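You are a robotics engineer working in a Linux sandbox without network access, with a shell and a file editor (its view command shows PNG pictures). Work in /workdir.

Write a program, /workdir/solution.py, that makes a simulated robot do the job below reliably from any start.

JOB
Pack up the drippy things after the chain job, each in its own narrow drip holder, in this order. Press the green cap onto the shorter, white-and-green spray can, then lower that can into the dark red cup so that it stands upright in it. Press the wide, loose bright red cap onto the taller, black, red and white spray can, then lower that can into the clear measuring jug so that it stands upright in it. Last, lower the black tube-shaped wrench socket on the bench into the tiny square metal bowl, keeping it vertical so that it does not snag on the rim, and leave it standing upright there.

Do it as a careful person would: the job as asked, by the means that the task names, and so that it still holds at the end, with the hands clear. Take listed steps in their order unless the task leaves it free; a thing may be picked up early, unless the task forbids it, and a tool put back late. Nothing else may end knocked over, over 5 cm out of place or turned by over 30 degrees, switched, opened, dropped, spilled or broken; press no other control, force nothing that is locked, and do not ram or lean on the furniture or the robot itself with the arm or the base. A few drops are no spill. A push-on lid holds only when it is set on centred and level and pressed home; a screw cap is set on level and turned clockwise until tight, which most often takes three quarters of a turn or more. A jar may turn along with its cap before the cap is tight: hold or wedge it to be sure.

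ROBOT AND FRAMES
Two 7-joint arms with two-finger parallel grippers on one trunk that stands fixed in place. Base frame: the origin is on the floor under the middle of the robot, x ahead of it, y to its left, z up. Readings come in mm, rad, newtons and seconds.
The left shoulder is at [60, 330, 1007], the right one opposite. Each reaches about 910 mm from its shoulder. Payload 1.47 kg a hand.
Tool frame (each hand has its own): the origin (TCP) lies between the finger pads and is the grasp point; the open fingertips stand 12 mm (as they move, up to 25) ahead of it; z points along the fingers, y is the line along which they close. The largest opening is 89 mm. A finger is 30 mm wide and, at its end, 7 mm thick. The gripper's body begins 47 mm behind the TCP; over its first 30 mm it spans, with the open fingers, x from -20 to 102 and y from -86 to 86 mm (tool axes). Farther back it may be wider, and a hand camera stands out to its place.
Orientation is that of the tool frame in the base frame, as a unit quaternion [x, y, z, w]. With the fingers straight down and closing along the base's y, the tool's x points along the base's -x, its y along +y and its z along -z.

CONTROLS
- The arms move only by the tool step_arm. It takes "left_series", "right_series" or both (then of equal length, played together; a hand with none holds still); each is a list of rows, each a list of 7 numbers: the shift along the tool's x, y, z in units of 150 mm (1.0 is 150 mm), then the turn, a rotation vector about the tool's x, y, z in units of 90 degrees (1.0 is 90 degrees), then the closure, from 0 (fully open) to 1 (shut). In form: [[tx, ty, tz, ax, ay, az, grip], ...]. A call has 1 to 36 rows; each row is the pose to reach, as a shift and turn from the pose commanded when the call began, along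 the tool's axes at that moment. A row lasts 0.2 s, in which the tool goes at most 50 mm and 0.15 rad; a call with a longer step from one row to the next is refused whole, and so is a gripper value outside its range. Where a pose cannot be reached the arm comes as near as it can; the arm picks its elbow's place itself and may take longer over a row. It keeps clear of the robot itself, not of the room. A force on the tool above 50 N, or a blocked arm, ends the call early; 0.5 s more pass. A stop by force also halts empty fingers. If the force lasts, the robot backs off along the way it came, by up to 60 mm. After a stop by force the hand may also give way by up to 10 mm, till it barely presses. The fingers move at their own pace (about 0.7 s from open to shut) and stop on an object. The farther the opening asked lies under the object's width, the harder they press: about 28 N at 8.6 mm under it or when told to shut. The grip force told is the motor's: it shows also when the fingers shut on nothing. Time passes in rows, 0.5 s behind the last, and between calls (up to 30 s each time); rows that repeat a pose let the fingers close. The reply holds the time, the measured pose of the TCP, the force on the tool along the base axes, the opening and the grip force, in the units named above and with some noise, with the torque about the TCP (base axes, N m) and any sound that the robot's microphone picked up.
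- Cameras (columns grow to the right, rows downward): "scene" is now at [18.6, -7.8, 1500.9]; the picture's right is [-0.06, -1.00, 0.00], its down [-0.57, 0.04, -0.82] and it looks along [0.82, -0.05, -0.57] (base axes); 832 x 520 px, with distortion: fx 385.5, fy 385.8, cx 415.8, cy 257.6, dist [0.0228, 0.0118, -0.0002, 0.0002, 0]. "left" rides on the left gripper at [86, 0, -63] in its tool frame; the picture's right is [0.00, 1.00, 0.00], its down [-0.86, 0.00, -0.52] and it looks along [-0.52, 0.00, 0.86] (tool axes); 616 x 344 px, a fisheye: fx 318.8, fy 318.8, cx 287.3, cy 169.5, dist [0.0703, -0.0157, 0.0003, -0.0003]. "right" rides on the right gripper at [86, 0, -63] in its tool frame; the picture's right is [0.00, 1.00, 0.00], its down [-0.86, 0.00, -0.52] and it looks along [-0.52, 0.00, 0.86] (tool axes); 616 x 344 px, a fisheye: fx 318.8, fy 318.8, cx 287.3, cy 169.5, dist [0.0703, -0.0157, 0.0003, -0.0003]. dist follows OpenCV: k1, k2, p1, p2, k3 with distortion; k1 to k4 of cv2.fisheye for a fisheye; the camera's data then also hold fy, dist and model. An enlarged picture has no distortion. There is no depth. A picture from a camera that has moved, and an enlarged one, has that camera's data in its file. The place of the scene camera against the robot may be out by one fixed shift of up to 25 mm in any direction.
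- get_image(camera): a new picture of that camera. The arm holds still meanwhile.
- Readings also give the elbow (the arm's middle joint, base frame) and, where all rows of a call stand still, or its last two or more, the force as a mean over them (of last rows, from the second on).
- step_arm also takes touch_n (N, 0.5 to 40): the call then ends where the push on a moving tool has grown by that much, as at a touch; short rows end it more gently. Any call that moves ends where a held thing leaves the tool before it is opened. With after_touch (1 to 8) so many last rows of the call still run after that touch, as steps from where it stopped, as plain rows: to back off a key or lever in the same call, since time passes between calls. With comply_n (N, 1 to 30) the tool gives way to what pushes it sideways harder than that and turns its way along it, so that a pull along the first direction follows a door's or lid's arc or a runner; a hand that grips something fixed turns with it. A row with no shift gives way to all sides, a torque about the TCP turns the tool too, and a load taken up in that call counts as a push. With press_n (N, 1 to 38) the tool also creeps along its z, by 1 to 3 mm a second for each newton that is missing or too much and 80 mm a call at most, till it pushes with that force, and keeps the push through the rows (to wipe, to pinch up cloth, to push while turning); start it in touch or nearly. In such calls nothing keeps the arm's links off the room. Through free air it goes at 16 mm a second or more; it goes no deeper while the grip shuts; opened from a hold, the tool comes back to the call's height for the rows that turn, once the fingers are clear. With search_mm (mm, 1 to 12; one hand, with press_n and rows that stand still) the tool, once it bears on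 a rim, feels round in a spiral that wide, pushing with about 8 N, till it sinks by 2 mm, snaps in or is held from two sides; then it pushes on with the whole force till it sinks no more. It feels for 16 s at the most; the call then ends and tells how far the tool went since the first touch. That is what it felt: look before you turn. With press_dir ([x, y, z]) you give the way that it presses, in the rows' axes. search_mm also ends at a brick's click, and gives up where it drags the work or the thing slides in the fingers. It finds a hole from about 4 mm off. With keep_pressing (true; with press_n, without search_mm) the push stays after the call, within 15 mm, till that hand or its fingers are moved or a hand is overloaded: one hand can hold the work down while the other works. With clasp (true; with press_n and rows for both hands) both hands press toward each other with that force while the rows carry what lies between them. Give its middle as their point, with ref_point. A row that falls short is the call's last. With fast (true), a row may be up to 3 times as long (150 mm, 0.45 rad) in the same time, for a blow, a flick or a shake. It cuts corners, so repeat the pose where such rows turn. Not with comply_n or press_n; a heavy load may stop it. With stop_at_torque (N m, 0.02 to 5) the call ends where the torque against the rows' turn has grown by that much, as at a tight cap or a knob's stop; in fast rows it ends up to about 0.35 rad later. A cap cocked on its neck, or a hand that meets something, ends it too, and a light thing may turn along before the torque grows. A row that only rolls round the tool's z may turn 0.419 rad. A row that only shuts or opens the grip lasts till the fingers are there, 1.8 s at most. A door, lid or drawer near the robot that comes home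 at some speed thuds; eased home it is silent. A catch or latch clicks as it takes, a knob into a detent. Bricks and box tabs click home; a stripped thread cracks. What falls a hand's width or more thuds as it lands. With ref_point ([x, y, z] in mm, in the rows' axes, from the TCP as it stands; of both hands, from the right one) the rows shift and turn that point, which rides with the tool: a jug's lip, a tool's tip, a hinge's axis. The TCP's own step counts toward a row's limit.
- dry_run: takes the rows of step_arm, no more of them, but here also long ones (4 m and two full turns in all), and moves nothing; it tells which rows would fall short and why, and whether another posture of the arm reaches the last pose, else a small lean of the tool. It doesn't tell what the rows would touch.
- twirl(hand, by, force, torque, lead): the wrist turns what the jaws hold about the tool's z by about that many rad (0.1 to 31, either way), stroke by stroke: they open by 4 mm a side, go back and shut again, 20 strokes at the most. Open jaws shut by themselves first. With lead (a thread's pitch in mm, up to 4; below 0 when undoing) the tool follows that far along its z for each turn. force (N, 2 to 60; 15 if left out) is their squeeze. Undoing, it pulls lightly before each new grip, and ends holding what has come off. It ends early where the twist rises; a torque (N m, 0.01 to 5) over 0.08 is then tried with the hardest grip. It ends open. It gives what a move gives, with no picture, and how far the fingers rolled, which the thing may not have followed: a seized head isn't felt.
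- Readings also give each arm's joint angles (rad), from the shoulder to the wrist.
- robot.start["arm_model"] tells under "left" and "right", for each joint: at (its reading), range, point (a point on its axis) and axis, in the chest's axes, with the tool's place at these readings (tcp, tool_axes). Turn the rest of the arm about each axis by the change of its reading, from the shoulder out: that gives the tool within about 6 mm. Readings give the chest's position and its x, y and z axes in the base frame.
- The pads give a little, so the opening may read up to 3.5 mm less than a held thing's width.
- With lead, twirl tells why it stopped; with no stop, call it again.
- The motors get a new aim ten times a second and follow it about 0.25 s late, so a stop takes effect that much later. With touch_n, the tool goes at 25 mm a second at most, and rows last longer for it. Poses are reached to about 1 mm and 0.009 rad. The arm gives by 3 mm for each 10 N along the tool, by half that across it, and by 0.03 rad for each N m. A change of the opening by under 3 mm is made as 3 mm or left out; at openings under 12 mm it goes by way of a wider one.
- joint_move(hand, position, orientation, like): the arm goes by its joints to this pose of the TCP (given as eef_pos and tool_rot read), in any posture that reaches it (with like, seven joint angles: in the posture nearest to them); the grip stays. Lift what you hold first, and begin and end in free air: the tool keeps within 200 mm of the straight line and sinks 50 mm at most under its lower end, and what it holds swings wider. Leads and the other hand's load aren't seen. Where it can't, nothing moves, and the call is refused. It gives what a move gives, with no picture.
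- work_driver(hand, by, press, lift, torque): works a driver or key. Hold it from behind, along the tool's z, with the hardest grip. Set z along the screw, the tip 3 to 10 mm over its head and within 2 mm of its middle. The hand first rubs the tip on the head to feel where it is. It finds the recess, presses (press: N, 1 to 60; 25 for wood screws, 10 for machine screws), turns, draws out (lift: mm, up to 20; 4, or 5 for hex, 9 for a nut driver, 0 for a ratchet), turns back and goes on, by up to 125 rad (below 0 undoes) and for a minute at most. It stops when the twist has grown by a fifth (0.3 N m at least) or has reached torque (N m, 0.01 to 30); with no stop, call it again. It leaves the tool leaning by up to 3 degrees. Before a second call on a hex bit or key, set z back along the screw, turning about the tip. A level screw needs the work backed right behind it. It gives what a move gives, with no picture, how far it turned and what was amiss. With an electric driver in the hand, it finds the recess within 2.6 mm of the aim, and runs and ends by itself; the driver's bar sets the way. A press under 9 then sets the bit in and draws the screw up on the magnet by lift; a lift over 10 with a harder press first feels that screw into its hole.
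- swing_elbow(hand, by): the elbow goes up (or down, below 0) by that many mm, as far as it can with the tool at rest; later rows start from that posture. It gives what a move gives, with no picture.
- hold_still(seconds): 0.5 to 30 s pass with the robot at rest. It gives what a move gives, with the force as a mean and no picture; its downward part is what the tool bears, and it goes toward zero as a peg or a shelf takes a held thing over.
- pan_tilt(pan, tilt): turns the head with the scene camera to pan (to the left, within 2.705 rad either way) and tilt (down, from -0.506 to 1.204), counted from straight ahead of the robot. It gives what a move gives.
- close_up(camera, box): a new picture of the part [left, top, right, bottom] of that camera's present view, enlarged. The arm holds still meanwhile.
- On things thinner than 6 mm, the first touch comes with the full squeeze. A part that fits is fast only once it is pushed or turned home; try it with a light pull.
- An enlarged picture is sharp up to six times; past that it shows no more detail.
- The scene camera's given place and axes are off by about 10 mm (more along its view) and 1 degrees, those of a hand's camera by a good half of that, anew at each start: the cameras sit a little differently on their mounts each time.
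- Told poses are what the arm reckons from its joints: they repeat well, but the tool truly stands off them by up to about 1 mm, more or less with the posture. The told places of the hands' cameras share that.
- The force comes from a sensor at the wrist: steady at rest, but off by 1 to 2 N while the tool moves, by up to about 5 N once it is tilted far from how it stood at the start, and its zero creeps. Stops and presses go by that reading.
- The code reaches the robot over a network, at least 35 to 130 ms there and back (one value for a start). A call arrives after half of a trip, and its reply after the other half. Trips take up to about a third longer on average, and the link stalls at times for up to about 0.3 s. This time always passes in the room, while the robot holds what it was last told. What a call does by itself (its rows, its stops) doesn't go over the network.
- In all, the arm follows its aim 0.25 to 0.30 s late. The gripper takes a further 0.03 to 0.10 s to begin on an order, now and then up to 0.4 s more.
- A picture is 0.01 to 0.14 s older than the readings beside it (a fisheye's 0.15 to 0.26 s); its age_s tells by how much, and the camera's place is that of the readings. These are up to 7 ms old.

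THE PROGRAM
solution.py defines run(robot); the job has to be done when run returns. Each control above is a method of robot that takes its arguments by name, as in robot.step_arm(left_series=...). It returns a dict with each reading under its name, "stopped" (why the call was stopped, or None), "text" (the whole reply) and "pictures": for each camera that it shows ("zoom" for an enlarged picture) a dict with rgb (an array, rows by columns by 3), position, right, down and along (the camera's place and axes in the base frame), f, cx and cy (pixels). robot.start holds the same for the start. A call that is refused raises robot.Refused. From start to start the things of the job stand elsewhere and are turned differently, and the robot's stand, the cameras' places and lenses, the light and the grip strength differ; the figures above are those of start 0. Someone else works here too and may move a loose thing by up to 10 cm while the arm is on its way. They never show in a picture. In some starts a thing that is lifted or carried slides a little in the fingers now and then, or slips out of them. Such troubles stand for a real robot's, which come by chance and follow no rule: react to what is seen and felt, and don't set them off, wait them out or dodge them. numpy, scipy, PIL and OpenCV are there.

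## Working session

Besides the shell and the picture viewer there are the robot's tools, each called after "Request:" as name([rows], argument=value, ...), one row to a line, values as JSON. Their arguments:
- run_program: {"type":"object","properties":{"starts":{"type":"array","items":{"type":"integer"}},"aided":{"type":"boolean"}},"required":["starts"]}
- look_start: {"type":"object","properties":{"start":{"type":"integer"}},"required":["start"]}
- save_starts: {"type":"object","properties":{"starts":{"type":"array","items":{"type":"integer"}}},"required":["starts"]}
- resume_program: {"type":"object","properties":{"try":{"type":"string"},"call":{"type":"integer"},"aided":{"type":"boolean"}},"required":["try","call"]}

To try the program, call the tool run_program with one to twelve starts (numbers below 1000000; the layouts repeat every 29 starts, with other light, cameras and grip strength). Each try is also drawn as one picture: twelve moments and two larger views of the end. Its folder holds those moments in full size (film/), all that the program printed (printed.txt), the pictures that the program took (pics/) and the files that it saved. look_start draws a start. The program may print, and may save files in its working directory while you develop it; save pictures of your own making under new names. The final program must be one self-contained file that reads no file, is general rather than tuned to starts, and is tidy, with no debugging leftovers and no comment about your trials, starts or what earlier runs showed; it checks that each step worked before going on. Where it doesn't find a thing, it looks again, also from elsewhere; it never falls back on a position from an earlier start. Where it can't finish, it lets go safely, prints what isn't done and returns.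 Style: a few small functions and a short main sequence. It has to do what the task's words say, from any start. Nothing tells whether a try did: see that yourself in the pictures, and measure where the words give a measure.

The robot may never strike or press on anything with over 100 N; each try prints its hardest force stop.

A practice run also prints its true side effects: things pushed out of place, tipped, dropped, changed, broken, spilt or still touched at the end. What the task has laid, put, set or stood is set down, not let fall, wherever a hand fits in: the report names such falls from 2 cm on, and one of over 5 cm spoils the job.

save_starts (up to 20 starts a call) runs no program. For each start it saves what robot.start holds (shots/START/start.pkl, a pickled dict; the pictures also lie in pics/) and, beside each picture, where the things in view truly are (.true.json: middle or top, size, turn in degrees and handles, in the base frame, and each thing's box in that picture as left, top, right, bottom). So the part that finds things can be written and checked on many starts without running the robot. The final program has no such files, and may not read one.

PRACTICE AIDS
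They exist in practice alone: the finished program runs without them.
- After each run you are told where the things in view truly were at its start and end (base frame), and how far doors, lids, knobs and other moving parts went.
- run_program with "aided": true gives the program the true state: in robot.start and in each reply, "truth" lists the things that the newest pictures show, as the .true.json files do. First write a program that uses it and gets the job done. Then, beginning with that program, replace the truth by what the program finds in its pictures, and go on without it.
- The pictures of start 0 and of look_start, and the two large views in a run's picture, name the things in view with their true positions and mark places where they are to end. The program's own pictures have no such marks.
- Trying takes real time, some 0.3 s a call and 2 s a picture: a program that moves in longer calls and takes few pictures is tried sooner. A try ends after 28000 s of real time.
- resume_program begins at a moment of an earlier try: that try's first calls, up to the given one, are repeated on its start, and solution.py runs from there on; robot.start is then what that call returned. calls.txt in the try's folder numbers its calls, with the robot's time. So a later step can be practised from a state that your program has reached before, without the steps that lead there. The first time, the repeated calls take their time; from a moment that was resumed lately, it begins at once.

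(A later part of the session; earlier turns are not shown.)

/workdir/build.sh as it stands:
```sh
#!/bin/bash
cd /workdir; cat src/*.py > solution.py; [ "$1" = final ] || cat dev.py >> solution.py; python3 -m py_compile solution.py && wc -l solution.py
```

```bash
cd /workdir && python3 tr.py 028_start116 90 100 chain dark | cut -c1-240; cat src/e_find.py src/f_plan.py
```

```text
90 step_arm [] [649.4, 156.9, 993.1] [400.5, -559.7, 1200.0] [('chain', [650.0, 157.0, 923.0], 0), ('dark ', [795.0, 74.0, 843.0], 0)]
91 hold_still [] [649.3, 156.8, 992.9] [400.5, -559.7, 1200.0] [('chain', [650.0, 157.0, 923.0], 0), ('dark ', [795.0, 74.0, 843.0], 0)]
92 get_image ['left'] None None [('chain', [650.0, 157.0, 923.0], 0), ('dark ', [795.0, 74.0, 843.0], 0)]
93 close_up ['zoom'] None None [('chain', [650.0, 157.0, 923.0], 0), ('dark ', [795.0, 74.0, 843.0], 0)]
94 dry_run [] None None [('chain', [650.0, 157.0, 923.0], 0), ('dark ', [795.0, 74.0, 843.0], 0)]
95 step_arm [] [698.2, 109.7, 1030.6] [400.3, -559.8, 1200.0] [('chain', [807.0, 173.0, 853.0], 90), ('dark ', [847.0, 15.0, 843.0], 0)]
96 step_arm [] [698.3, 109.9, 1030.5] [400.4, -559.7, 1200.1] [('chain', [810.0, 211.0, 853.0], 90), ('dark ', [847.0, 15.0, 843.0], 0)]
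97 step_arm [] [400.0, 560.2, 1200.8] [400.4, -559.7, 1200.0] [('chain', [810.0, 211.0, 853.0], 90), ('dark ', [847.0, 15.0, 843.0], 0)]
98 joint_move [] [400.1, 559.9, 1200.6] [400.4, -559.7, 1200.1] [('chain', [810.0, 211.0, 853.0], 90), ('dark ', [847.0, 15.0, 843.0], 0)]
99 joint_move [] [400.1, 559.9, 1200.7] [400.4, -559.7, 1200.1] [('chain', [810.0, 211.0, 853.0], 90), ('dark ', [847.0, 15.0, 843.0], 0)]
100 close_up ['zoom'] None None [('chain', [810.0, 211.0, 853.0], 90), ('dark ', [847.0, 15.0, 843.0], 0)]
# ---------------------------------------------------------------- finding the things

ON_BENCH = [(20, 0, 0, 0, 0, 0), (0, 20, 0, 0, 0, 0), (0, 0, 0, 0, 0, 0.5)]
TIPPED = [(0, 0, 3, 0, 0, 0), (0, 0, 0, 0.02, 0, 0), (0, 0, 0, 0, 0.02, 0)]
ABSENT, LIKELY, SURE = 0.02, 0.08, 0.12        # how well an outline fits
LOOKOUTS = [(540, 400, 1200, 30, 31), (620, 290, 1100, 0, 10), (600, 120, 1200, -10, 40), (560, 130, 1100, -70, 31)]
LOOKOUT_SHIFTS = [(0, 0, 0), (60, 70, 30), (-50, -40, 50)]


def views_of(rig, thing, views):
    """The views with what stands before or around the thing masked."""
    def depth(other, view):
        return np.inf if other.missing else np.linalg.norm(other.top - view.eye)

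    def rim_round(inner):
        return max([0] + [other.top[2] for other in solid if not (other.grip or inner.missing)
                          and other is not inner and apart(other.foot, inner.foot) < other.radius])

    solid = [other for other in rig.things.values() if other.colour != "clear" and not other.missing]
    bodies = {other: mesh(other)[0][mesh(other)[0][..., 2] > rim_round(other)] for other in solid}
    others = [other for other in solid if other.name != thing.name]
    views = [view.covered(bodies[other] for other in others if depth(other, view) < depth(thing, view))
             for view in views]
    for view in views:
        view.hidden_below = rim_round(thing)
    return views


def updated(old, new):
    """Two measures that nearly agree are averaged."""
    return blend(old, new, 0.5) if old is not None and all(np.less(distance(old, new), (4, 0.2))) else new


def places_near(rig, thing, views, within):
    """The likely places on the bench, at most `within` from where the thing was."""
    return [place for place in likely_places(thing, views)
            if thing.pose is None or apart(place, thing.foot) < within and place[0] > rig.front - 70]


def search_standing(rig, thing, views, within):
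    views = views_of(rig, thing, views)
    places = places_near(rig, thing, views, within)[:12]
    starts = [headed(place, turn) for place in places for turn in thing.turns[:3]]
    score, found = best_fits(thing, starts, views, ON_BENCH)[0]
    if score > ABSENT and thing.turns[3:]:
        stayed = not thing.missing and distance(thing.pose, found)[0] < 5
        starts = [thing.pose] if stayed else [headed(found[:3, 3], turn) for turn in thing.turns]
        return best_fits(thing, starts, views, ON_BENCH)[0]
    return score, found


def search_seated(rig, thing, views, within):
    """The best fit of the thing standing where the job wants it."""
    name, floor = SEATS[thing.name]
    target = rig.things[name]
    if target.missing or not target.upright or apart(target.foot, thing.foot) > within:
        return 0, None
    guess = replace(thing, pose=raised(target.pose, floor), missing=False)
    shifts = itertools.product((-3, 0, 3), (-3, 0, 3), [0])
    starts = [headed(guess.foot + shift, turn) for shift in shifts for turn in thing.turns]
    score, found = best_fits(guess, starts, views_of(rig, guess, views), ON_BENCH)[0]
    return score * (score > SURE), found


def search_fallen(rig, thing, views, within):
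    """The best fit of the thing lying on its side or, for a cap, upside down."""
    if within < np.inf:
        return 0, None
    views = views_of(rig, thing, views)
    places = places_near(rig, replace(thing, cue=(thing.radius, thing.cue[1])), views, within)[:4]
    on_side = lying(thing) @ pose((thing.height / 2 - 0.9 * thing.cue[0]) * UP)
    starts = [headed(place, turn) @ on_side for place in places for turn in range(0, 360, 8)]
    starts = [found @ pose(along * UP) for _, found in best_fits(thing, starts, views, ON_BENCH)[:-1][:8]
              for along in range(-35, 36, 7)]
    if thing.is_cap:
        starts += [pose(place + thing.height * UP, (np.pi, 0, 0)) for place in places]
    score, found = best_fits(thing, starts, views, ON_BENCH + TIPPED)[0]
    return score * (score > SURE), found


def find(rig, thing, views, within=np.inf):
    """Put the thing where these views show it, at most `within` from where it was, or mark it missing."""
    last, searches = thing.pose, [search_standing]
    score, best = 0, None
    if last is not None:
        score, best = fit(thing, last, views_of(rig, thing, views), ON_BENCH + TIPPED * (not thing.upright))
        searches += [search_seated, search_fallen] * (thing.name in SEATS)
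    if score is None and not thing.missing:
        return
    if thing.missing or score < SURE:
        bar = 0 if thing.missing else max(1.3 * score, LIKELY)
        match, found = max([search(rig, thing, views, within) for search in searches], key=lambda result: result[0])
        if match > max(bar, score or 0):
            score, best = match, found
    if (score or 0) > LIKELY:
        thing.pose, thing.missing = updated(last, best), False
    elif not thing.missing:
        thing.missing = score < ABSENT


def bench_pictures(rig):
    return [rig.picture("scene", box_corners((420, 920), (y - 220, y + 220), (0, 110))) for y in (-350, 0, 350)]


def hand_pictures(rig, hand, shift):
    rig.hand, views = hand, []
    for x, y, z, yaw, lean in LOOKOUTS:
        rig.glide(tool_pose(np.add((x, y, z), shift) * (1, SIDES[hand], 1), SIDES[hand] * yaw, lean))
        rig.call("hold_still", seconds=0.5)
        views.append(rig.picture(hand))
    rig.glide(home_pose(hand))
    swing_home(rig, hand)
    return views


def survey(rig):
    """Look over the bench with all cameras, each time from other places, and find everything."""
    shift, rig.surveys = LOOKOUT_SHIFTS[rig.surveys % len(LOOKOUT_SHIFTS)], rig.surveys + 1
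    views = bench_pictures(rig) + hand_pictures(rig, "left", shift) + hand_pictures(rig, "right", shift)
    if not rig.mounts:
        rig.mounts = calibrate(views)
        for view in (rig.overview, *views):
            view.pose = view.pose @ rig.mounts[view.camera]
        rig.wood = {camera: wood_colour([view for view in views if view.camera == camera]) for camera in rig.mounts}
    for view in views:
        view.wood = rig.wood[view.camera]
    for thing in rig.things.values():
        find(rig, thing, views)
        if not thing.missing and thing.upright:
            rig.front = min(rig.front, thing.foot[0] - thing.radius)
    rig.room = bare_room(views, rig.front)


def look(rig, thing):
    """Check from close by where a thing is, and how the held one sits in the fingers."""
    rig.call("hold_still", seconds=0.5)
    before = thing.top
    points = np.vstack([ring for shown in (thing, rig.held or thing) for ring in mesh(shown)[0]])
    views = [rig.picture(rig.hand), rig.picture("scene", np.vstack([points + (50, 70, 0), points - (50, 70, 30)]))]
    if rig.held:
        measure_hold(rig, views)
    if thing is not rig.held:
        find(rig, thing, views, within=130)
        if thing.missing or np.linalg.norm(thing.top - before) > 12:
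            raise Trouble(f"the {thing.name} is not where it was")


def measure_hold(rig, views):
    """A held thing can slide down the pads and swing between them."""
    thing, tool = rig.held, rig.tool()
    views, (x, y, z, tcp) = views_of(rig, thing, views), tool[:3].T
    axis = thing.pose[:3, 2]
    turns = [(*np.cross(turn, thing.middle - tcp), *turn) for turn in (0.02 * y, 0.005 * np.cross(y, axis))]
    freedoms = [(*x, 0, 0, 0), (*0.5 * y, 0, 0, 0), (*z, 0, 0, 0), (0, 0, 0, *0.1 * axis), *turns]
    stayed, best = fit(thing, thing.pose, views, freedoms)
    slips = list(itertools.product(np.arange(0, thing.height - thing.grip + 5, 6), (-0.07, 0, 0.07)))
    if not rig.taken_from.upright:
        slips += [(0, swing) for swing in np.arange(-1.6, 1.6, 0.1)]
    starts = [swung(raised(thing.pose, -drop), tcp, swing * y) for drop, swing in slips]
    score, found = best_fits(thing, starts, views, np.vstack([freedoms, 2 * np.array(freedoms[:3])]))[0]
    if score > 0.03 + 1.3 * (stayed or 0):
        stayed, best = score, found
    if (stayed or 0) > LIKELY:
        thing.pose = updated(thing.pose, best)
        rig.in_hand = np.linalg.inv(tool) @ thing.pose


# ---------------------------------------------------------------- planning

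HOME_JOINTS = [-0.6, -0.55, 0, 2.05, 0.25, 1.15, -0.55]
LEANS = (15, 23, 30, 38, 45, 53, 60, 68)
REACH = (230, 630)                 # from the shoulder to the wrist, a little short of folded and stretched
MARGIN = 15                        # kept from everything while travelling
CLUTTER = 30                       # height of the flat things that lie about


def home_pose(hand):
    return tool_pose((400, 560 * SIDES[hand], 1200), 0, 31)


def spare_reach(hand, tool):
    stretch = np.linalg.norm(wrist(tool, shoulder(hand)) - shoulder(hand))
    return min(stretch - REACH[0], REACH[1] - stretch)


def body_balls(hand, tool, gap):
    joint = wrist(tool, shoulder(hand) - 400 * UP)
    return np.vstack([hand_balls(tool, gap), link_balls(joint, (joint + shoulder(hand) + 150 * UP) / 2)])


def obstacles(rig, *but):
    return np.vstack([posts(thing) for thing in rig.things.values() if thing.pose is not None and thing not in but])


def gaps_to(balls, cylinders):
    """For each ball and upright cylinder: the gap beside it, and that over its top."""
    beside = np.linalg.norm(balls[:, None, :2] - cylinders[:, :2], axis=2) - cylinders[:, 2]
    return beside - balls[:, 3:], balls[:, 2:3] - balls[:, 3:] - cylinders[:, 3]


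def rating(rig, hand, tool, gap, cylinders, lift):
    """How good a pose is to work at, coming from `lift` above; below zero where it will not do."""
    balls, spare = body_balls(hand, tool, gap), min(spare_reach(hand, tool), spare_reach(hand, raised(tool, lift)))
    if spare < 0 or min(balls[:, 2] - balls[:, 3]) < BENCH:
        return -np.inf
    room = np.maximum(*gaps_to(balls, cylinders)).min()
    outward = (tool[:3, 3] - shoulder(hand))[:2]
    twist = distance(tool, tool_pose(tool[:3, 3], np.degrees(np.arctan2(*outward[::-1])), 28))[1]
    doubt = sum(np.exp(-np.dot(distance(failed, tool), (1 / 40, 1))) for failed in rig.failed)
    return min(room, 25) + min(spare, 10) / 2 - 8 * twist - 20 * doubt if room > 3 else -np.inf


def routes(hand, start, goal, gap, cylinders, load=None):
    """Low ways from start to goal, or to just over it, that pass round or over the things, the best first.
    `load` holds the carried thing's points in the tool frame."""
    shift, turn = distance(start, goal)
    shares = np.linspace(0, 1, int(max(shift / 25, turn / 0.15)) + 2)
    sideways = np.cross(UP, (goal - start)[:3, 3]) / (shift + 1)
    ways = []
    for bow in (0, -70, 70, -140, 140) if shift > 120 else (0,):
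        poses = [pose(bow * np.sin(np.pi * share) * sideways) @ blend(start, goal, share) for share in shares]
        clear = np.array([tool[2, 3] + lift_needed(hand, tool, gap, cylinders, load) for tool in poses])
        heights = ndimage.maximum_filter1d(clear, 3)
        heights = np.minimum(np.maximum.accumulate(heights), np.maximum.accumulate(heights[::-1])[::-1])
        way = [raised(tool, z - tool[2, 3]) for tool, z in zip([*poses, goal], [*heights, clear[-1]])]
        if all(spare_reach(hand, tool) > 0 for tool in way[2:]):
            ways.append((heights.max() + 0.4 * abs(bow), way))
    return [way for _, way in sorted(ways, key=lambda way: way[0])]


def lift_needed(hand, tool, gap, cylinders, load):
    balls = body_balls(hand, tool, gap)
    if load is not None:
        balls = np.vstack([balls, np.c_[apply(tool, load), np.zeros(len(load))]])
    beside, over = gaps_to(balls, cylinders)
    lowest = min(over[beside < MARGIN].min(initial=np.inf), min(balls[:, 2] - balls[:, 3]) - BENCH - CLUTTER)
    return max(0, MARGIN - lowest)


def load_points(thing, in_hand):
    return mesh(replace(thing, pose=in_hand))[0][::3, ::3].reshape(-1, 3)


def joints_allow(rig, hand, poses):
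    """Whether the arm, moving its joints as little as it can, gets through these poses within their ranges."""
    angles, ranges = rig.state[f"{hand}_joint angles"], np.transpose(rig.robot.start["arm_model"][hand]["range"])
    for goal in stepped([rig.tool(hand), *poses], 35):
        for _ in range(4):
            tool, points, axes = kinematics(rig.robot.start, hand, angles)
            moves = np.c_[np.cross(axes, tool[:3, 3] - points) / 1000, axes]
            miss = np.r_[(goal - tool)[:3, 3] / 1000, rotvec(goal @ np.linalg.inv(tool))]
            change = moves @ np.linalg.solve(moves.T @ moves + 0.02 ** 2 * np.eye(6), miss)
            angles = np.clip(angles + change / max(1, np.abs(change).max() / 0.3), *ranges)
        if distance(tool, goal)[0] > 8:
            return False
    return True


def arm_follows(rig, hand, poses):
    picks = np.unique(np.linspace(0, len(poses) - 1, 36).astype(int))
    return "fall short" not in rig.call("dry_run", **rig.rows([poses[i] for i in picks], hand))["text"]


def holding_pose(thing, point, yaw, lean):
    """The tool's pose for taking a thing with the pads reaching down to `point`."""
    spare = finger_length(2 * thing.radius) - 20
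    height = 20 * np.cos(np.radians(lean)) + 15 * np.sin(np.radians(abs(lean)))
    return tool_pose(point + height * UP, yaw, lean) @ pose((0, 0, -spare))


def holds(thing):
    """Groups of tool poses that take a thing as it rests."""
    x, y, z = thing.pose[:3, 2]
    if abs(z) > 0.7:
        point = thing.middle + (thing.grip - thing.height / 2) * UP
        return [[holding_pose(thing, point, yaw, lean) for yaw in range(0, 360, 10)] for lean in LEANS]
    heading, below = np.degrees(np.arctan2(y, x)), min(thing.radius - 4, 24) * UP
    middle, end = thing.height * np.linspace(0.3, 0.65, 4), [max(0.65 * thing.height, thing.height - 26)]
    grips = [(middle, turn, lean) for turn in (0, 180) for lean in (0, 15, 23)]
    grips += [(end, turn, sign * lean) for turn, sign in ((0, -1), (180, 1)) for lean in LEANS[1:7]]
    return [[holding_pose(thing, apply(thing.pose, spot * UP) - below, heading + turn, lean) for spot in spots]
            for spots, turn, lean in grips]


def seating_pose(in_hand, seat):
    """The tool's pose that brings the held thing to `seat`, with the fingers pointing along the seat's x."""
    grasp = np.linalg.inv(in_hand)
    return seat @ pose(rotvec=-np.arctan2(grasp[1, 2], grasp[0, 2]) * UP) @ grasp


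def seats_on(target, floor):
    return [headed(target.foot + floor * UP, yaw) for yaw in range(-130, 131, 10)]


def free_seats(rig, thing, near):
    """Poses on the bare bench, those closest to `near` first: a list of standing ones and one of lying ones."""
    places = sorted(level_grid(0, 50)[2:7].reshape(-1, 3), key=lambda place: apart(place, near))
    cylinders, spine = obstacles(rig, thing), np.outer(np.linspace(0, thing.height, 5), UP)

    def is_free(seat):
        balls = np.c_[apply(seat, spine), np.full(len(spine), thing.radius + MARGIN)]
        room = ndimage.map_coordinates(rig.room, (balls[:, :2] - AREA[::2]).T / 5, order=0)
        return all(room > balls[:, 3]) and gaps_to(balls, cylinders)[0].min() > MARGIN

    standing = [headed(place, yaw) for place in places for yaw in range(-120, 121, 20)]
    crosswise = [headed(place, yaw) @ lying(thing) for place in places for yaw in (-120, -90, -60, 60, 90, 120)]
    return [list(filter(is_free, seats)) for seats in (standing, crosswise)]


def best_of(options, count):
    return sorted([option for option in options if option[0] > -np.inf], key=lambda option: -option[0])[:count]


def rated_seats(rig, hand, thing, in_hand, seats, target):
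    """The best (rating, seat) for putting a thing down, in or on the target if there is one."""
    cylinders, options = obstacles(rig, thing, target), []
    for rank, seat in enumerate(seats):
        lift = MARGIN + (target.top[2] - seat[2, 3] if target else CLUTTER)
        put = seating_pose(in_hand, seat)
        options.append((rating(rig, hand, put, open_gap(thing), cylinders, lift) - rank / 50, seat))
    return best_of(options, 20)


def grasp_options(rig, thing, seats, target):
    """Hands and poses with which a thing may be both taken and put, the best first."""
    cylinders, options = obstacles(rig, thing), []
    for hand, group in itertools.product(SIDES, holds(thing)):
        takes = [(rating(rig, hand, take, open_gap(thing), cylinders, 70) - apart(take[:3, 3], thing.middle) / 6, take)
                 for take in group]
        for rated, take in best_of(takes, 3):
            in_hand = np.linalg.inv(take) @ thing.pose
            options += [(rated + more, hand, take, in_hand, seating_pose(in_hand, seat))
                        for more, seat in rated_seats(rig, hand, thing, in_hand, seats, target)[:3]]
    return best_of(options, 60)


def plan_grasp(rig, thing, seats, target=None):
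    """The hand and its pose for taking a thing so that it can then be put on one of the seats, if there is a way."""
    for _, hand, take, in_hand, put in grasp_options(rig, thing, seats, target):
        there = routes(hand, rig.tool(hand), take, open_gap(thing), obstacles(rig))
        onward = routes(hand, take, put, 2 * thing.radius, obstacles(rig, thing), load_points(thing, in_hand))
        ways = [[*first, take, *second, put] for first in there[:1] for second in onward[:1]]
        if any(joints_allow(rig, hand, way) and arm_follows(rig, hand, way) for way in ways):
            return hand, take
    return None


def plan_seat(rig, seats, target=None):
    """The seat on which the held thing can best be put, if there is a way."""
    for _, seat in rated_seats(rig, rig.hand, rig.held, rig.in_hand, seats, target):
        if take_aim(rig, seating_pose(rig.in_hand, seat)):
            return seat
    return None


def plan_press(rig, cap):
    """The pose in which the shut fingertips touch the middle of a cap."""
    tools = [tool_pose(cap.top, yaw, lean) @ pose((13, 0, -24.5)) for yaw in range(-90, 91, 15) for lean in LEANS]
    options = [(rating(rig, rig.hand, raised(tool, 8), 0, obstacles(rig), 30) - 20 * tool[2, 2], tool)
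               for tool in tools]
    for _, tool in best_of(options, 10):
        if take_aim(rig, tool):
            return tool
    raise Trouble(f"no way to press on the {cap.name}")


def take_aim(rig, goal):
    """Make this the pose to work toward; tell whether the hand can get there."""
    rig.aim, way = goal, way_to(rig, goal, goal)
    return way and arm_follows(rig, rig.hand, [*way, goal])


def way_to(rig, goal, *onward):
    """The best way to the goal from which the arm can also go on through the onward poses, if there is one."""
    load = load_points(rig.held, rig.in_hand) if rig.held else None
    ways = routes(rig.hand, rig.tool(), goal, rig.gap(), obstacles(rig, rig.held), load)
    return next((way for way in ways if joints_allow(rig, rig.hand, [*way, *onward])), None)
```

```bash
cd /workdir && ./build.sh final && cat src/c_vision.py; grep -n -i -E "truth|open\(['\"]|pickle|debug|trial|imwrite|\.save|start [0-9]" solution.py; tail -c 200 solution.py | cat -A | tail -3; awk 'length>120' solution.py | wc -l; python3 -m pyflakes solution.py 2>&1 | head
```

```text
1259 solution.py
# ---------------------------------------------------------------- seeing

class View:
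    """A picture with its camera's pose, and a mask of what the robot hides in it."""

    def __init__(self, camera, picture):
        self.camera, self.data, self.wood, self.blurs = camera, picture, None, {}
        self.hidden_below = 0.0
        self.image = np.log(picture["rgb"].astype(np.float32) + 8)
        self.free = np.ones(self.image.shape[:2], np.float32)
        self.pose = pose(picture["position"])
        self.pose[:3, :3] = np.transpose([picture["right"], picture["down"], picture["along"]])

    @property
    def eye(self):
        return self.pose[:3, 3]

    def project(self, points):
        local = (points - self.eye) @ self.pose[:3, :3]
        depth, off = local[..., 2], np.hypot(local[..., 0], local[..., 1]) + 1e-9
        if self.data.get("model") == "fisheye":
            ray, terms = np.arctan2(off, depth), self.data["dist"]
        else:
            ray, terms = off / np.maximum(depth, 1), self.data.get("dist", [])[:2]
        ray = ray * np.polyval([*terms[::-1], 1], np.minimum(ray ** 2, 3))
        focal = self.data["f"], self.data.get("fy", self.data["f"])
        return local[..., :2] * (ray / off)[..., None] * focal + (self.data["cx"], self.data["cy"])

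    def scale(self, points):
        """Pixels per mm at these points."""
        return self.data["f"] / np.linalg.norm(points - self.eye, axis=-1)

    def blurred(self, pixels):
        pixels = max(0.7, round(pixels * 4) / 4)
        if pixels not in self.blurs:
            self.blurs = {pixels: cv2.GaussianBlur(self.image, (0, 0), pixels)}
        return self.blurs[pixels]

    def covered(self, bodies):
        """A copy with all that lies behind these convex sets of points masked."""
        view = copy.copy(self)
        view.free = self.free.copy()
        for points in bodies:
            points = points[(points - self.eye) @ self.pose[:3, 2] > 25]
            if len(points):
                cv2.fillConvexPoly(view.free, cv2.convexHull(self.project(points).astype(np.int32)), 0)
        return view

    def read(self, image, pixels):
        """Values of an image at a 2-d array of pixels, and whether each is in plain sight."""
        pixels = np.clip(pixels, -9, 9000).astype(np.float32)
        return (cv2.remap(image, pixels, None, cv2.INTER_LINEAR, borderMode=cv2.BORDER_REPLICATE),
                cv2.remap(self.free, pixels, None, cv2.INTER_NEAREST) > 0)


def level_grid(height, step):
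    x, y = np.mgrid[AREA[0]:AREA[1]:step, AREA[2]:AREA[3]:step]
    return np.dstack([x, y, np.full(x.shape, BENCH + height)])


def tint(image):
    """Redness, yellowness and brightness of a log image."""
    return np.dstack([image[..., 0] - image[..., 1], image[..., 1] - image[..., 2], image.max(2)])


def grain_marks(view):
    """Features of the wood grain: their places on the bench, and their descriptors."""
    flat, seen = view.read(view.image, view.project(level_grid(0, 1)))
    colour = tint(cv2.GaussianBlur(flat, (0, 0), 2))
    wood = seen & (colour[..., :2].min(2) > 0.07) & (colour[..., 2] > 4)
    grain = cv2.GaussianBlur(flat.mean(2), (0, 0), 1.2) - cv2.GaussianBlur(flat.mean(2), (0, 0), 8)
    marks, descriptors = cv2.SIFT_create(1200, contrastThreshold=0.02, edgeThreshold=8).detectAndCompute(
        np.clip(128 + 900 * grain, 0, 255).astype(np.uint8), cv2.erode(np.uint8(wood), np.ones((15, 15))))
    return np.reshape([(AREA[0] + m.pt[1], AREA[2] + m.pt[0], BENCH) for m in marks], (-1, 3)), descriptors


def calibrate(views):
    """How each camera truly sits on its mount, found by making the wood grain agree between views."""
    marks, pairs, places = [grain_marks(view) for view in views], [], []
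    for (i, (here, mine)), (j, (there, theirs)) in itertools.combinations(enumerate(marks), 2):
        if min(len(here), len(there)) > 1 and {views[i].camera, views[j].camera} != {"scene"}:
            near = np.uint8(np.abs(here[:, None] - there).max(2) < 70)
            for found in cv2.BFMatcher().knnMatch(mine, theirs, 2, near):
                if len(found) == 2 and found[0].distance < min(250, 0.65 * found[1].distance):
                    pairs.append((i, j))
                    places.append((here[found[0].queryIdx], there[found[0].trainIdx]))
    if len(pairs) < 200:
        raise Trouble("the cameras could not be calibrated")
    cameras, pairs = [*SIDES, "scene"], np.array(pairs)
    told = np.array([view.pose for view in views])[pairs]
    rays = np.einsum("nkij,nki->nkj", told[..., :3, :3], places - told[..., :3, 3])

    def mounts(x):
        return {camera: pose(row[:3], row[3:] / 1000) for camera, row in zip(cameras, x.reshape(3, 6))}

    def misses(x):
        mount = mounts(x)
        true = np.array([view.pose @ mount[view.camera] for view in views])[pairs]
        way, eye = np.einsum("nkij,nkj->nki", true[..., :3, :3], rays), true[..., :3, 3]
        hit = eye[..., :2] + way[..., :2] * (BENCH - eye[..., 2:]) / way[..., 2:]
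        return np.r_[np.ravel(hit[:, 0] - hit[:, 1]), x / 10]

    x = np.zeros(18)
    for slack in (10, 3, 1):
        x = least_squares(misses, x, loss="cauchy", f_scale=slack, ftol=1e-5).x
    return mounts(x)


def edge_strength(view, thing, offsets):
    """Along a thing's outline: the points, how much of its length each shows, how edgy the picture is at
    offsets (mm) across them, and by how many mm across they move for a shift along each base axis."""
    points, ways = outline(thing, view.eye)
    if not len(points):
        return [np.empty((0, width), np.float32) for width in (3, 1, len(offsets), 3)]
    pixels, scale = view.project(points), view.scale(points)[:, None]
    across = (view.project(points + ways / np.linalg.norm(ways, axis=1, keepdims=True)) - pixels) @ [[0, 1], [-1, 0]]
    shown = np.linalg.norm(across, axis=1, keepdims=True) / scale + 1e-9
    across /= shown
    strips, seen = view.read(view.blurred(0.4 * scale.mean()), pixels[:, None] + offsets[:, None] * across[:, None])
    seen = seen[:, np.abs(offsets) < 3].all(1) & (points[:, 2] > view.hidden_below)
    slope = np.linalg.norm(np.gradient(strips[seen], offsets[1] - offsets[0], axis=1), axis=2)
    floor = 0.03 if thing.colour == "clear" else 0.08
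    strength = (slope / (ndimage.maximum_filter1d(slope, 13, axis=1) + floor)) ** 2
    moves = np.stack([np.sum((view.project(points + step) - pixels) * across, 1) for step in np.eye(3)], 1)
    return points[seen], np.minimum(shown[seen], 1), strength, (moves / scale ** 2)[seen]


def fit(thing, start, views, freedoms, reach=4.0):
    """From a start pose, move a thing till its outline lies on the pictures' edges.
    Tell how much better than by chance it does (None where it is hidden), and the pose.

    Each freedom is a likely (shift, turn about the thing's middle) in base axes."""
    thing, freedoms = replace(thing, pose=start), np.array(freedoms)
    offsets = np.arange(-14, 14.1, 0.25, np.float32)
    for blurs in (np.geomspace(reach, 1.2, 20), np.geomspace(1.2, 0.5, 20)):
        points, shown, strength, moves = map(np.vstack, zip(*[edge_strength(view, thing, offsets) for view in views]))
        if shown.sum() < 30:
            return None, start
        strength *= shown / shown.mean()
        gains = np.hstack([moves, np.cross(points - thing.middle, moves)]) @ freedoms.T
        amount = np.zeros(len(freedoms))
        for blur in blurs.tolist():
            gaps = offsets - np.float32(gains @ amount)[:, None]
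            weights = strength * np.exp(-0.5 * (gaps / blur) ** 2) * (5 / blur / len(points))
            stiffness = gains.T * weights.sum(1) @ gains + np.eye(len(amount))
            amount += 1.7 * np.linalg.solve(stiffness, gains.T @ (weights * gaps).sum(1) - amount)
        shift, turn = np.split(amount @ freedoms, 2)
        thing.pose = pose(thing.middle + shift, turn) @ pose(-thing.middle) @ thing.pose
    contrast = strength[np.abs(gaps) < 0.7].mean() - strength[np.abs(gaps) > 2].mean()
    return float(contrast - 0.8 / np.sqrt(shown.sum())), thing.pose


def best_fits(thing, starts, views, freedoms):
    """The (score, pose) that each start leads to, the best first."""
    fits = [fit(thing, start, views, freedoms) for start in starts]
    return sorted([found for found in fits if found[0]], key=lambda found: -found[0]) + [(0, None)]


def colour_evidence(view, colour):
    """How much each pixel has the named colour (0 to 1), judged against that of the wood."""
    red, yellow, bright = (tint(cv2.GaussianBlur(view.image, (0, 0), 1)) - view.wood).transpose(2, 0, 1)
    dull = np.minimum(-red - yellow - 0.14, 0.15 - np.abs(red + 0.12))
    margin = {"green": -red - 0.3,
              "red": np.minimum(red / 3 - 0.25, yellow + 0.22),
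              "crimson": np.minimum(red - 0.2, -yellow - 0.2),
              "grey": np.minimum(-red - yellow - 0.25, 0.15 - np.abs(red + 0.2)),
              "black": np.minimum(dull, -bright / 3 - 0.17),
              "dull": dull}[colour]
    return np.clip(0.5 + 8 * margin, 0, 1).astype(np.float32)


def level_evidence(view, thing, grid):
    """On a level grid: the thing's colour or, for a clear thing, the edges' directions, doubled."""
    if thing.colour != "clear":
        return view.read(colour_evidence(view, thing.colour), view.project(grid))
    flat, seen = view.read(cv2.GaussianBlur(view.image.mean(2), (0, 0), 1), view.project(grid))
    slope = ndimage.sobel(flat, 0) + 1j * ndimage.sobel(flat, 1)
    return slope ** 2 / (np.abs(slope) ** 2 + 0.1 ** 2), seen


def likely_places(thing, views):
    """Places on the bench where the thing's cue shows in all views, the likeliest first."""
    (height, radius), step = thing.cue, 2 if thing.colour == "clear" else 3
    grid = level_grid(height, step)
    total, weight = 0, 0.3
    for view in views:
        evidence, seen = level_evidence(view, thing, grid)
        trust = seen * (2 if view.camera == "scene" else 1)
        total, weight = total + trust * evidence, weight + trust
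    evidence = total / weight
    x, y = step * np.mgrid[-32:33, -32:33]
    beyond = np.hypot(x, y) - radius
    if thing.colour == "clear":
        kernel = (np.abs(beyond) < 3) * np.exp(-2j * np.arctan2(y, x)) / np.sum(np.abs(beyond) < 3)
    else:
        inside, outside = beyond < 0, (beyond > 3) & (beyond < 15)
        kernel, evidence = inside / inside.sum() - outside / outside.sum(), evidence ** 1.6
    match = signal.fftconvolve(evidence, kernel, "same").real
    peaks = np.argwhere((match == ndimage.maximum_filter(match, 11)) & (match > 0.1))
    return [grid[i, j] - height * UP for i, j in sorted(peaks, key=lambda peak: -match[tuple(peak)])]


def wood_colour(views):
    samples = [view.read(tint(view.image), view.project(level_grid(0, 10)[5:35])) for view in views]
    return np.median(np.vstack([colours[seen] for colours, seen in samples]), 0)


def bare_room(views, front):
    """On a level grid of 5 mm: how far each place lies from all that is not bare wood behind x = `front`."""
    grid, sightings = level_grid(0, 5), 0
    for view in views:
        colour, seen = view.read(tint(view.blurred(1.5)) - view.wood, view.project(grid))
        sightings += seen & (np.abs(colour) < (0.09, 0.11, 0.9)).all(2)
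    return 5 * ndimage.distance_transform_edt((ndimage.median_filter(sightings, 3) > 1) & (grid[..., 0] > front))


            print(trouble)$
    for thing, target, _ in open_steps(rig):$
        print(f"not done: {thing.name} to {target.name}")$
0
python3.13: No module named pyflakes
```

Request:
run_program(starts=[200,201,202,203,204,205,206,207,208,209,210,211], aided=false)

```text
start 200: the program ran to its end; ended at 321 s after 247 calls; force stops 0; side effects: none; picture: runs/029_start200/film.png
truly, at the start (base frame, mm): chain lube can middle [682.0, 237.0, 901.0], turned -143.0 degrees; dark red parts cup middle [706.0, 112.0, 843.0], turned -178.0 degrees; spray can middle [512.0, -165.0, 909.0], turned 106.0 degrees; measuring jug middle [558.0, 17.0, 892.0], turned -92.0 degrees; extra-large impact socket middle [491.0, 322.0, 840.0], turned -122.0 degrees; float bowl middle [594.0, 307.0, 832.0], turned -108.0 degrees
truly, at the end (base frame, mm): chain lube can middle [706.0, 111.0, 905.0], turned -153.0 degrees; dark red parts cup middle [706.0, 112.0, 843.0], turned -178.0 degrees; spray can middle [559.0, 33.0, 913.0], turned 126.0 degrees; measuring jug middle [558.0, 17.0, 892.0], turned -92.0 degrees; extra-large impact socket middle [594.0, 307.0, 844.0], turned -122.0 degrees; float bowl middle [594.0, 307.0, 832.0], turned -108.0 degrees
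truly, parts that move: right workbench drawer slides from 0 (shut) to 545 (open) mm: 0 at the start, 0 to 0 on the way, 0 at the end; left workbench drawer slides from 0 (shut) to 545 (open) mm: 0 at the start, 0 to 0 on the way, 0 at the end

start 201: the program ran to its end; ended at 392 s after 284 calls; force stops 0; side effects: none; picture: runs/029_start201/film.png
truly, at the start (base frame, mm): chain lube can middle [559.0, 186.0, 901.0], turned 1.0 degrees; dark red parts cup middle [830.0, 72.0, 843.0], turned -15.0 degrees; spray can middle [723.0, -204.0, 909.0], turned 50.0 degrees; measuring jug middle [532.0, -132.0, 892.0], turned -114.0 degrees; extra-large impact socket middle [666.0, 71.0, 840.0], turned 153.0 degrees; float bowl middle [669.0, 159.0, 832.0], turned -112.0 degrees
truly, at the end (base frame, mm): chain lube can middle [830.0, 71.0, 905.0], turned 1.0 degrees; dark red parts cup middle [830.0, 72.0, 843.0], turned -15.0 degrees; spray can middle [538.0, -115.0, 913.0], turned 61.0 degrees; measuring jug middle [532.0, -132.0, 892.0], turned -114.0 degrees; extra-large impact socket middle [669.0, 159.0, 844.0], turned 152.0 degrees; float bowl middle [669.0, 159.0, 832.0], turned -112.0 degrees
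truly, parts that move: left workbench drawer slides from 0 (shut) to 545 (open) mm: 0 at the start, 0 to 0 on the way, 0 at the end; right workbench drawer slides from 0 (shut) to 545 (open) mm: 0 at the start, 0 to 0 on the way, 0 at the end
the red cap has left the fingers

start 202: the program ran to its end; ended at 322 s after 231 calls; force stops 0; side effects: none; picture: runs/029_start202/film.png
truly, at the start (base frame, mm): chain lube can middle [744.0, 87.0, 901.0], turned -152.0 degrees; dark red parts cup middle [733.0, -43.0, 843.0], turned -75.0 degrees; spray can middle [662.0, -447.0, 909.0], turned -176.0 degrees; measuring jug middle [505.0, -226.0, 892.0], turned 59.0 degrees; extra-large impact socket middle [583.0, -67.0, 840.0], turned 103.0 degrees; float bowl middle [495.0, 128.0, 832.0], turned 62.0 degrees; lid middle [550.0, 300.0, 843.0], turned 0.0 degrees
truly, at the end (base frame, mm): chain lube can middle [732.0, -43.0, 905.0], turned -163.0 degrees; dark red parts cup middle [733.0, -43.0, 843.0], turned -75.0 degrees; spray can middle [498.0, -240.0, 913.0], turned -157.0 degrees; measuring jug middle [505.0, -226.0, 892.0], turned 59.0 degrees; extra-large impact socket middle [495.0, 127.0, 844.0], turned 113.0 degrees; float bowl middle [495.0, 128.0, 832.0], turned 62.0 degrees; lid middle [498.0, -240.0, 997.0], turned 20.0 degrees
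truly, parts that move: left workbench drawer slides from 0 (shut) to 545 (open) mm: 0 at the start, 0 to 0 on the way, 0 at the end; right workbench drawer slides from 0 (shut) to 545 (open) mm: 0 at the start, 0 to 0 on the way, 0 at the end

start 203: the program ran to its end; ended at 327 s after 248 calls; force stops 0; side effects: none; picture: runs/029_start203/film.png
truly, at the start (base frame, mm): chain lube can middle [652.0, 153.0, 901.0], turned 60.0 degrees; dark red parts cup middle [795.0, 74.0, 843.0], turned -77.0 degrees; spray can middle [671.0, -512.0, 909.0], turned -25.0 degrees; measuring jug middle [601.0, -143.0, 892.0], turned -105.0 degrees; extra-large impact socket middle [563.0, 190.0, 840.0], turned -53.0 degrees; float bowl middle [651.0, 15.0, 832.0], turned 157.0 degrees
truly, at the end (base frame, mm): chain lube can middle [795.0, 74.0, 905.0], turned 61.0 degrees; dark red parts cup middle [794.0, 74.0, 843.0], turned -77.0 degrees; spray can middle [605.0, -129.0, 913.0], turned 15.0 degrees; measuring jug middle [601.0, -143.0, 892.0], turned -105.0 degrees; extra-large impact socket middle [651.0, 15.0, 844.0], turned -63.0 degrees; float bowl middle [651.0, 15.0, 832.0], turned 157.0 degrees
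truly, parts that move: right workbench drawer slides from 0 (shut) to 545 (open) mm: 0 at the start, 0 to 0 on the way, 0 at the end; left workbench drawer slides from 0 (shut) to 545 (open) mm: 0 at the start, 0 to 0 on the way, 0 at the end

start 204: the program ran to its end; ended at 326 s after 245 calls; force stops 0; side effects: none; picture: runs/029_start204/film.png
truly, at the start (base frame, mm): chain lube can middle [528.0, 186.0, 901.0], turned 47.0 degrees; dark red parts cup middle [790.0, 124.0, 843.0], turned 39.0 degrees; spray can middle [601.0, -278.0, 909.0], turned 154.0 degrees; measuring jug middle [634.0, -129.0, 892.0], turned -21.0 degrees; extra-large impact socket middle [632.0, 246.0, 840.0], turned 60.0 degrees; float bowl middle [681.0, 25.0, 832.0], turned -115.0 degrees
truly, at the end (base frame, mm): chain lube can middle [791.0, 123.0, 905.0], turned 47.0 degrees; dark red parts cup middle [790.0, 124.0, 843.0], turned 39.0 degrees; spray can middle [620.0, -124.0, 913.0], turned 164.0 degrees; measuring jug middle [634.0, -129.0, 892.0], turned -21.0 degrees; extra-large impact socket middle [681.0, 24.0, 844.0], turned 40.0 degrees; float bowl middle [681.0, 25.0, 832.0], turned -115.0 degrees
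truly, parts that move: right workbench drawer slides from 0 (shut) to 545 (open) mm: 0 at the start, 0 to 0 on the way, 0 at the end; left workbench drawer slides from 0 (shut) to 545 (open) mm: 0 at the start, 0 to 0 on the way, 0 at the end

start 205: the program ran to its end; ended at 715 s after 491 calls; force stops 0; side effects: red cup was pushed out of place; picture: runs/029_start205/film.png
truly, at the start (base frame, mm): chain lube can middle [678.0, 142.0, 901.0], turned 93.0 degrees; dark red parts cup middle [838.0, 90.0, 843.0], turned 134.0 degrees; spray can middle [639.0, -520.0, 909.0], turned 51.0 degrees; measuring jug middle [567.0, -153.0, 892.0], turned -20.0 degrees; extra-large impact socket middle [502.0, 112.0, 840.0], turned 66.0 degrees; float bowl middle [695.0, 59.0, 832.0], turned -31.0 degrees
truly, at the end (base frame, mm): chain lube can middle [889.0, 44.0, 905.0], turned -98.0 degrees; dark red parts cup middle [888.0, 43.0, 843.0], turned 126.0 degrees; spray can middle [553.0, -148.0, 913.0], turned 90.0 degrees; measuring jug middle [567.0, -153.0, 892.0], turned -20.0 degrees; extra-large impact socket middle [695.0, 59.0, 844.0], turned 76.0 degrees; float bowl middle [695.0, 59.0, 832.0], turned -31.0 degrees
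truly, parts that move: right workbench drawer slides from 0 (shut) to 545 (open) mm: 0 at the start, 0 to 0 on the way, 0 at the end; left workbench drawer slides from 0 (shut) to 545 (open) mm: 0 at the start, 0 to 0 on the way, 0 at the end
the short can has not come along
the short can has left the fingers

start 206: the program ran to its end; ended at 346 s after 250 calls; force stops 0; side effects: none; picture: runs/029_start206/film.png
truly, at the start (base frame, mm): chain lube can middle [669.0, 206.0, 901.0], turned -76.0 degrees; dark red parts cup middle [882.0, 78.0, 843.0], turned 148.0 degrees; spray can middle [594.0, -176.0, 909.0], turned -139.0 degrees; measuring jug middle [662.0, 68.0, 892.0], turned -9.0 degrees; extra-large impact socket middle [586.0, -37.0, 840.0], turned 94.0 degrees; float bowl middle [748.0, -195.0, 832.0], turned -11.0 degrees
truly, at the end (base frame, mm): chain lube can middle [883.0, 78.0, 905.0], turned -66.0 degrees; dark red parts cup middle [882.0, 78.0, 843.0], turned 148.0 degrees; spray can middle [650.0, 71.0, 913.0], turned -120.0 degrees; measuring jug middle [662.0, 68.0, 892.0], turned -9.0 degrees; extra-large impact socket middle [748.0, -195.0, 844.0], turned 74.0 degrees; float bowl middle [748.0, -195.0, 832.0], turned -11.0 degrees
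truly, parts that move: left workbench drawer slides from 0 (shut) to 545 (open) mm: 0 at the start, 0 to 0 on the way, 0 at the end; right workbench drawer slides from 0 (shut) to 545 (open) mm: 0 at the start, 0 to 0 on the way, 0 at the end

start 207: the program ran to its end; ended at 338 s after 252 calls; force stops 0; side effects: none; picture: runs/029_start207/film.png
truly, at the start (base frame, mm): chain lube can middle [502.0, 111.0, 901.0], turned 133.0 degrees; dark red parts cup middle [841.0, 133.0, 843.0], turned 94.0 degrees; spray can middle [543.0, -230.0, 909.0], turned 0.0 degrees; measuring jug middle [672.0, -154.0, 892.0], turned 88.0 degrees; extra-large impact socket middle [665.0, 208.0, 840.0], turned 108.0 degrees; float bowl middle [525.0, -142.0, 832.0], turned -112.0 degrees
truly, at the end (base frame, mm): chain lube can middle [842.0, 134.0, 905.0], turned 154.0 degrees; dark red parts cup middle [841.0, 133.0, 843.0], turned 94.0 degrees; spray can middle [671.0, -170.0, 913.0], turned -1.0 degrees; measuring jug middle [672.0, -154.0, 892.0], turned 88.0 degrees; extra-large impact socket middle [525.0, -142.0, 844.0], turned 68.0 degrees; float bowl middle [525.0, -142.0, 832.0], turned -112.0 degrees
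truly, parts that move: right workbench drawer slides from 0 (shut) to 545 (open) mm: 0 at the start, 0 to 0 on the way, 0 at the end; left workbench drawer slides from 0 (shut) to 545 (open) mm: 0 at the start, 0 to 0 on the way, 0 at the end

start 208: the program ran to its end; ended at 361 s after 270 calls; force stops 0; side effects: none; picture: runs/029_start208/film.png
truly, at the start (base frame, mm): chain lube can middle [649.0, 153.0, 901.0], turned -177.0 degrees; dark red parts cup middle [688.0, 43.0, 843.0], turned 101.0 degrees; spray can middle [643.0, -524.0, 909.0], turned -127.0 degrees; measuring jug middle [574.0, -123.0, 892.0], turned -90.0 degrees; extra-large impact socket middle [574.0, 152.0, 840.0], turned -63.0 degrees; float bowl middle [620.0, 230.0, 832.0], turned 132.0 degrees
truly, at the end (base frame, mm): chain lube can middle [688.0, 42.0, 905.0], turned 173.0 degrees; dark red parts cup middle [688.0, 43.0, 843.0], turned 101.0 degrees; spray can middle [575.0, -107.0, 913.0], turned -88.0 degrees; measuring jug middle [574.0, -123.0, 892.0], turned -90.0 degrees; extra-large impact socket middle [621.0, 228.0, 844.0], turned -54.0 degrees; float bowl middle [620.0, 230.0, 832.0], turned 133.0 degrees
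truly, parts that move: right workbench drawer slides from 0 (shut) to 545 (open) mm: 0 at the start, 0 to 0 on the way, 0 at the end; left workbench drawer slides from 0 (shut) to 545 (open) mm: 0 at the start, 0 to 0 on the way, 0 at the end
the green cap has not come along

start 209: the program ran to its end; ended at 306 s after 231 calls; force stops 0; side effects: none; picture: runs/029_start209/film.png
truly, at the start (base frame, mm): chain lube can middle [701.0, 431.0, 901.0], turned 57.0 degrees; dark red parts cup middle [694.0, 109.0, 843.0], turned -63.0 degrees; spray can middle [676.0, -478.0, 909.0], turned 20.0 degrees; measuring jug middle [608.0, -119.0, 892.0], turned 137.0 degrees; extra-large impact socket middle [664.0, 353.0, 840.0], turned -158.0 degrees; float bowl middle [577.0, 137.0, 832.0], turned 56.0 degrees
truly, at the end (base frame, mm): chain lube can middle [694.0, 109.0, 905.0], turned 27.0 degrees; dark red parts cup middle [694.0, 109.0, 843.0], turned -63.0 degrees; spray can middle [620.0, -128.0, 913.0], turned 50.0 degrees; measuring jug middle [608.0, -119.0, 892.0], turned 137.0 degrees; extra-large impact socket middle [577.0, 136.0, 844.0], turned -179.0 degrees; float bowl middle [577.0, 137.0, 832.0], turned 56.0 degrees
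truly, parts that move: right workbench drawer slides from 0 (shut) to 545 (open) mm: 0 at the start, 0 to 0 on the way, 0 at the end; left workbench drawer slides from 0 (shut) to 545 (open) mm: 0 at the start, 0 to 0 on the way, 0 at the end

start 210: the program ran to its end; ended at 349 s after 250 calls; force stops 0; side effects: none; picture: runs/029_start210/film.png
truly, at the start (base frame, mm): chain lube can middle [580.0, 201.0, 901.0], turned 146.0 degrees; dark red parts cup middle [872.0, 112.0, 843.0], turned -82.0 degrees; spray can middle [622.0, -210.0, 909.0], turned -122.0 degrees; measuring jug middle [704.0, -45.0, 892.0], turned 0.0 degrees; extra-large impact socket middle [560.0, 391.0, 840.0], turned 64.0 degrees; float bowl middle [563.0, 81.0, 832.0], turned -77.0 degrees
truly, at the end (base frame, mm): chain lube can middle [873.0, 112.0, 905.0], turned 135.0 degrees; dark red parts cup middle [872.0, 112.0, 843.0], turned -82.0 degrees; spray can middle [689.0, -45.0, 913.0], turned -112.0 degrees; measuring jug middle [704.0, -45.0, 892.0], turned 0.0 degrees; extra-large impact socket middle [563.0, 81.0, 844.0], turned 23.0 degrees; float bowl middle [563.0, 81.0, 832.0], turned -77.0 degrees
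truly, parts that move: left workbench drawer slides from 0 (shut) to 545 (open) mm: 0 at the start, 0 to 0 on the way, 0 at the end; right workbench drawer slides from 0 (shut) to 545 (open) mm: 0 at the start, 0 to 0 on the way, 0 at the end

start 211: the program ran to its end; ended at 309 s after 232 calls; force stops 0; side effects: none; picture: runs/029_start211/film.png
truly, at the start (base frame, mm): chain lube can middle [674.0, 208.0, 901.0], turned -46.0 degrees; dark red parts cup middle [722.0, 41.0, 843.0], turned 109.0 degrees; spray can middle [682.0, -266.0, 909.0], turned 176.0 degrees; measuring jug middle [547.0, -146.0, 892.0], turned 99.0 degrees; extra-large impact socket middle [587.0, 258.0, 840.0], turned 118.0 degrees; float bowl middle [582.0, 66.0, 832.0], turned 126.0 degrees
truly, at the end (base frame, mm): chain lube can middle [722.0, 41.0, 905.0], turned -55.0 degrees; dark red parts cup middle [722.0, 41.0, 843.0], turned 109.0 degrees; spray can middle [551.0, -160.0, 913.0], turned -174.0 degrees; measuring jug middle [547.0, -146.0, 892.0], turned 99.0 degrees; extra-large impact socket middle [582.0, 65.0, 844.0], turned 102.0 degrees; float bowl middle [582.0, 66.0, 832.0], turned 126.0 degrees
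truly, parts that move: right workbench drawer slides from 0 (shut) to 545 (open) mm: 0 at the start, 0 to 0 on the way, 0 at the end; left workbench drawer slides from 0 (shut) to 545 (open) mm: 0 at the start, 0 to 0 on the way, 0 at the end
```

```bash
cd /workdir && ls runs/029_start205 runs/029_start205/film; sed -n 75,125p runs/029_start205/calls.txt | cut -c1-200
```

```text
runs/029_start205:
calls.txt
film
film.png
pics
printed.txt
solution.py

runs/029_start205/film:
00_0s.png
01_18s.png
02_75s.png
03_102s.png
04_130s.png
05_164s.png
06_220s.png
07_297s.png
08_373s.png
09_466s.png
10_611s.png
11_715s.png
75 122.5 s close_up
76 122.7 s close_up
77 122.8 s close_up
78 124.3 s dry_run
79 125.1 s step_arm
80 130.3 s step_arm
81 131.4 s hold_still
82 131.6 s get_image
83 131.7 s close_up
84 133.6 s step_arm
85 134.7 s hold_still
86 134.7 s get_image
87 134.8 s close_up
88 137.9 s step_arm
89 139.7 s step_arm
90 141.4 s step_arm
91 142.4 s hold_still
92 142.5 s get_image
93 142.6 s close_up
94 144.4 s step_arm
95 145.4 s step_arm
96 151.2 s step_arm
97 152.0 s joint_move
98 152.1 s close_up
99 152.3 s close_up
100 152.4 s close_up
101 153.7 s dry_run
102 154.6 s step_arm
103 159.7 s step_arm
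104 160.6 s step_arm
105 161.6 s hold_still
106 161.7 s get_image
107 161.8 s close_up
108 163.8 s step_arm
109 164.8 s hold_still
110 164.9 s get_image
111 165.0 s close_up
112 168.1 s step_arm
113 169.9 s step_arm
114 170.9 s step_arm
115 171.9 s hold_still
116 172.0 s get_image
117 172.2 s close_up
118 173.1 s dry_run
119 174.5 s step_arm
120 175.6 s hold_still
121 175.7 s get_image
122 175.8 s close_up
123 178.5 s step_arm
124 179.9 s step_arm
125 186.1 s step_arm
```

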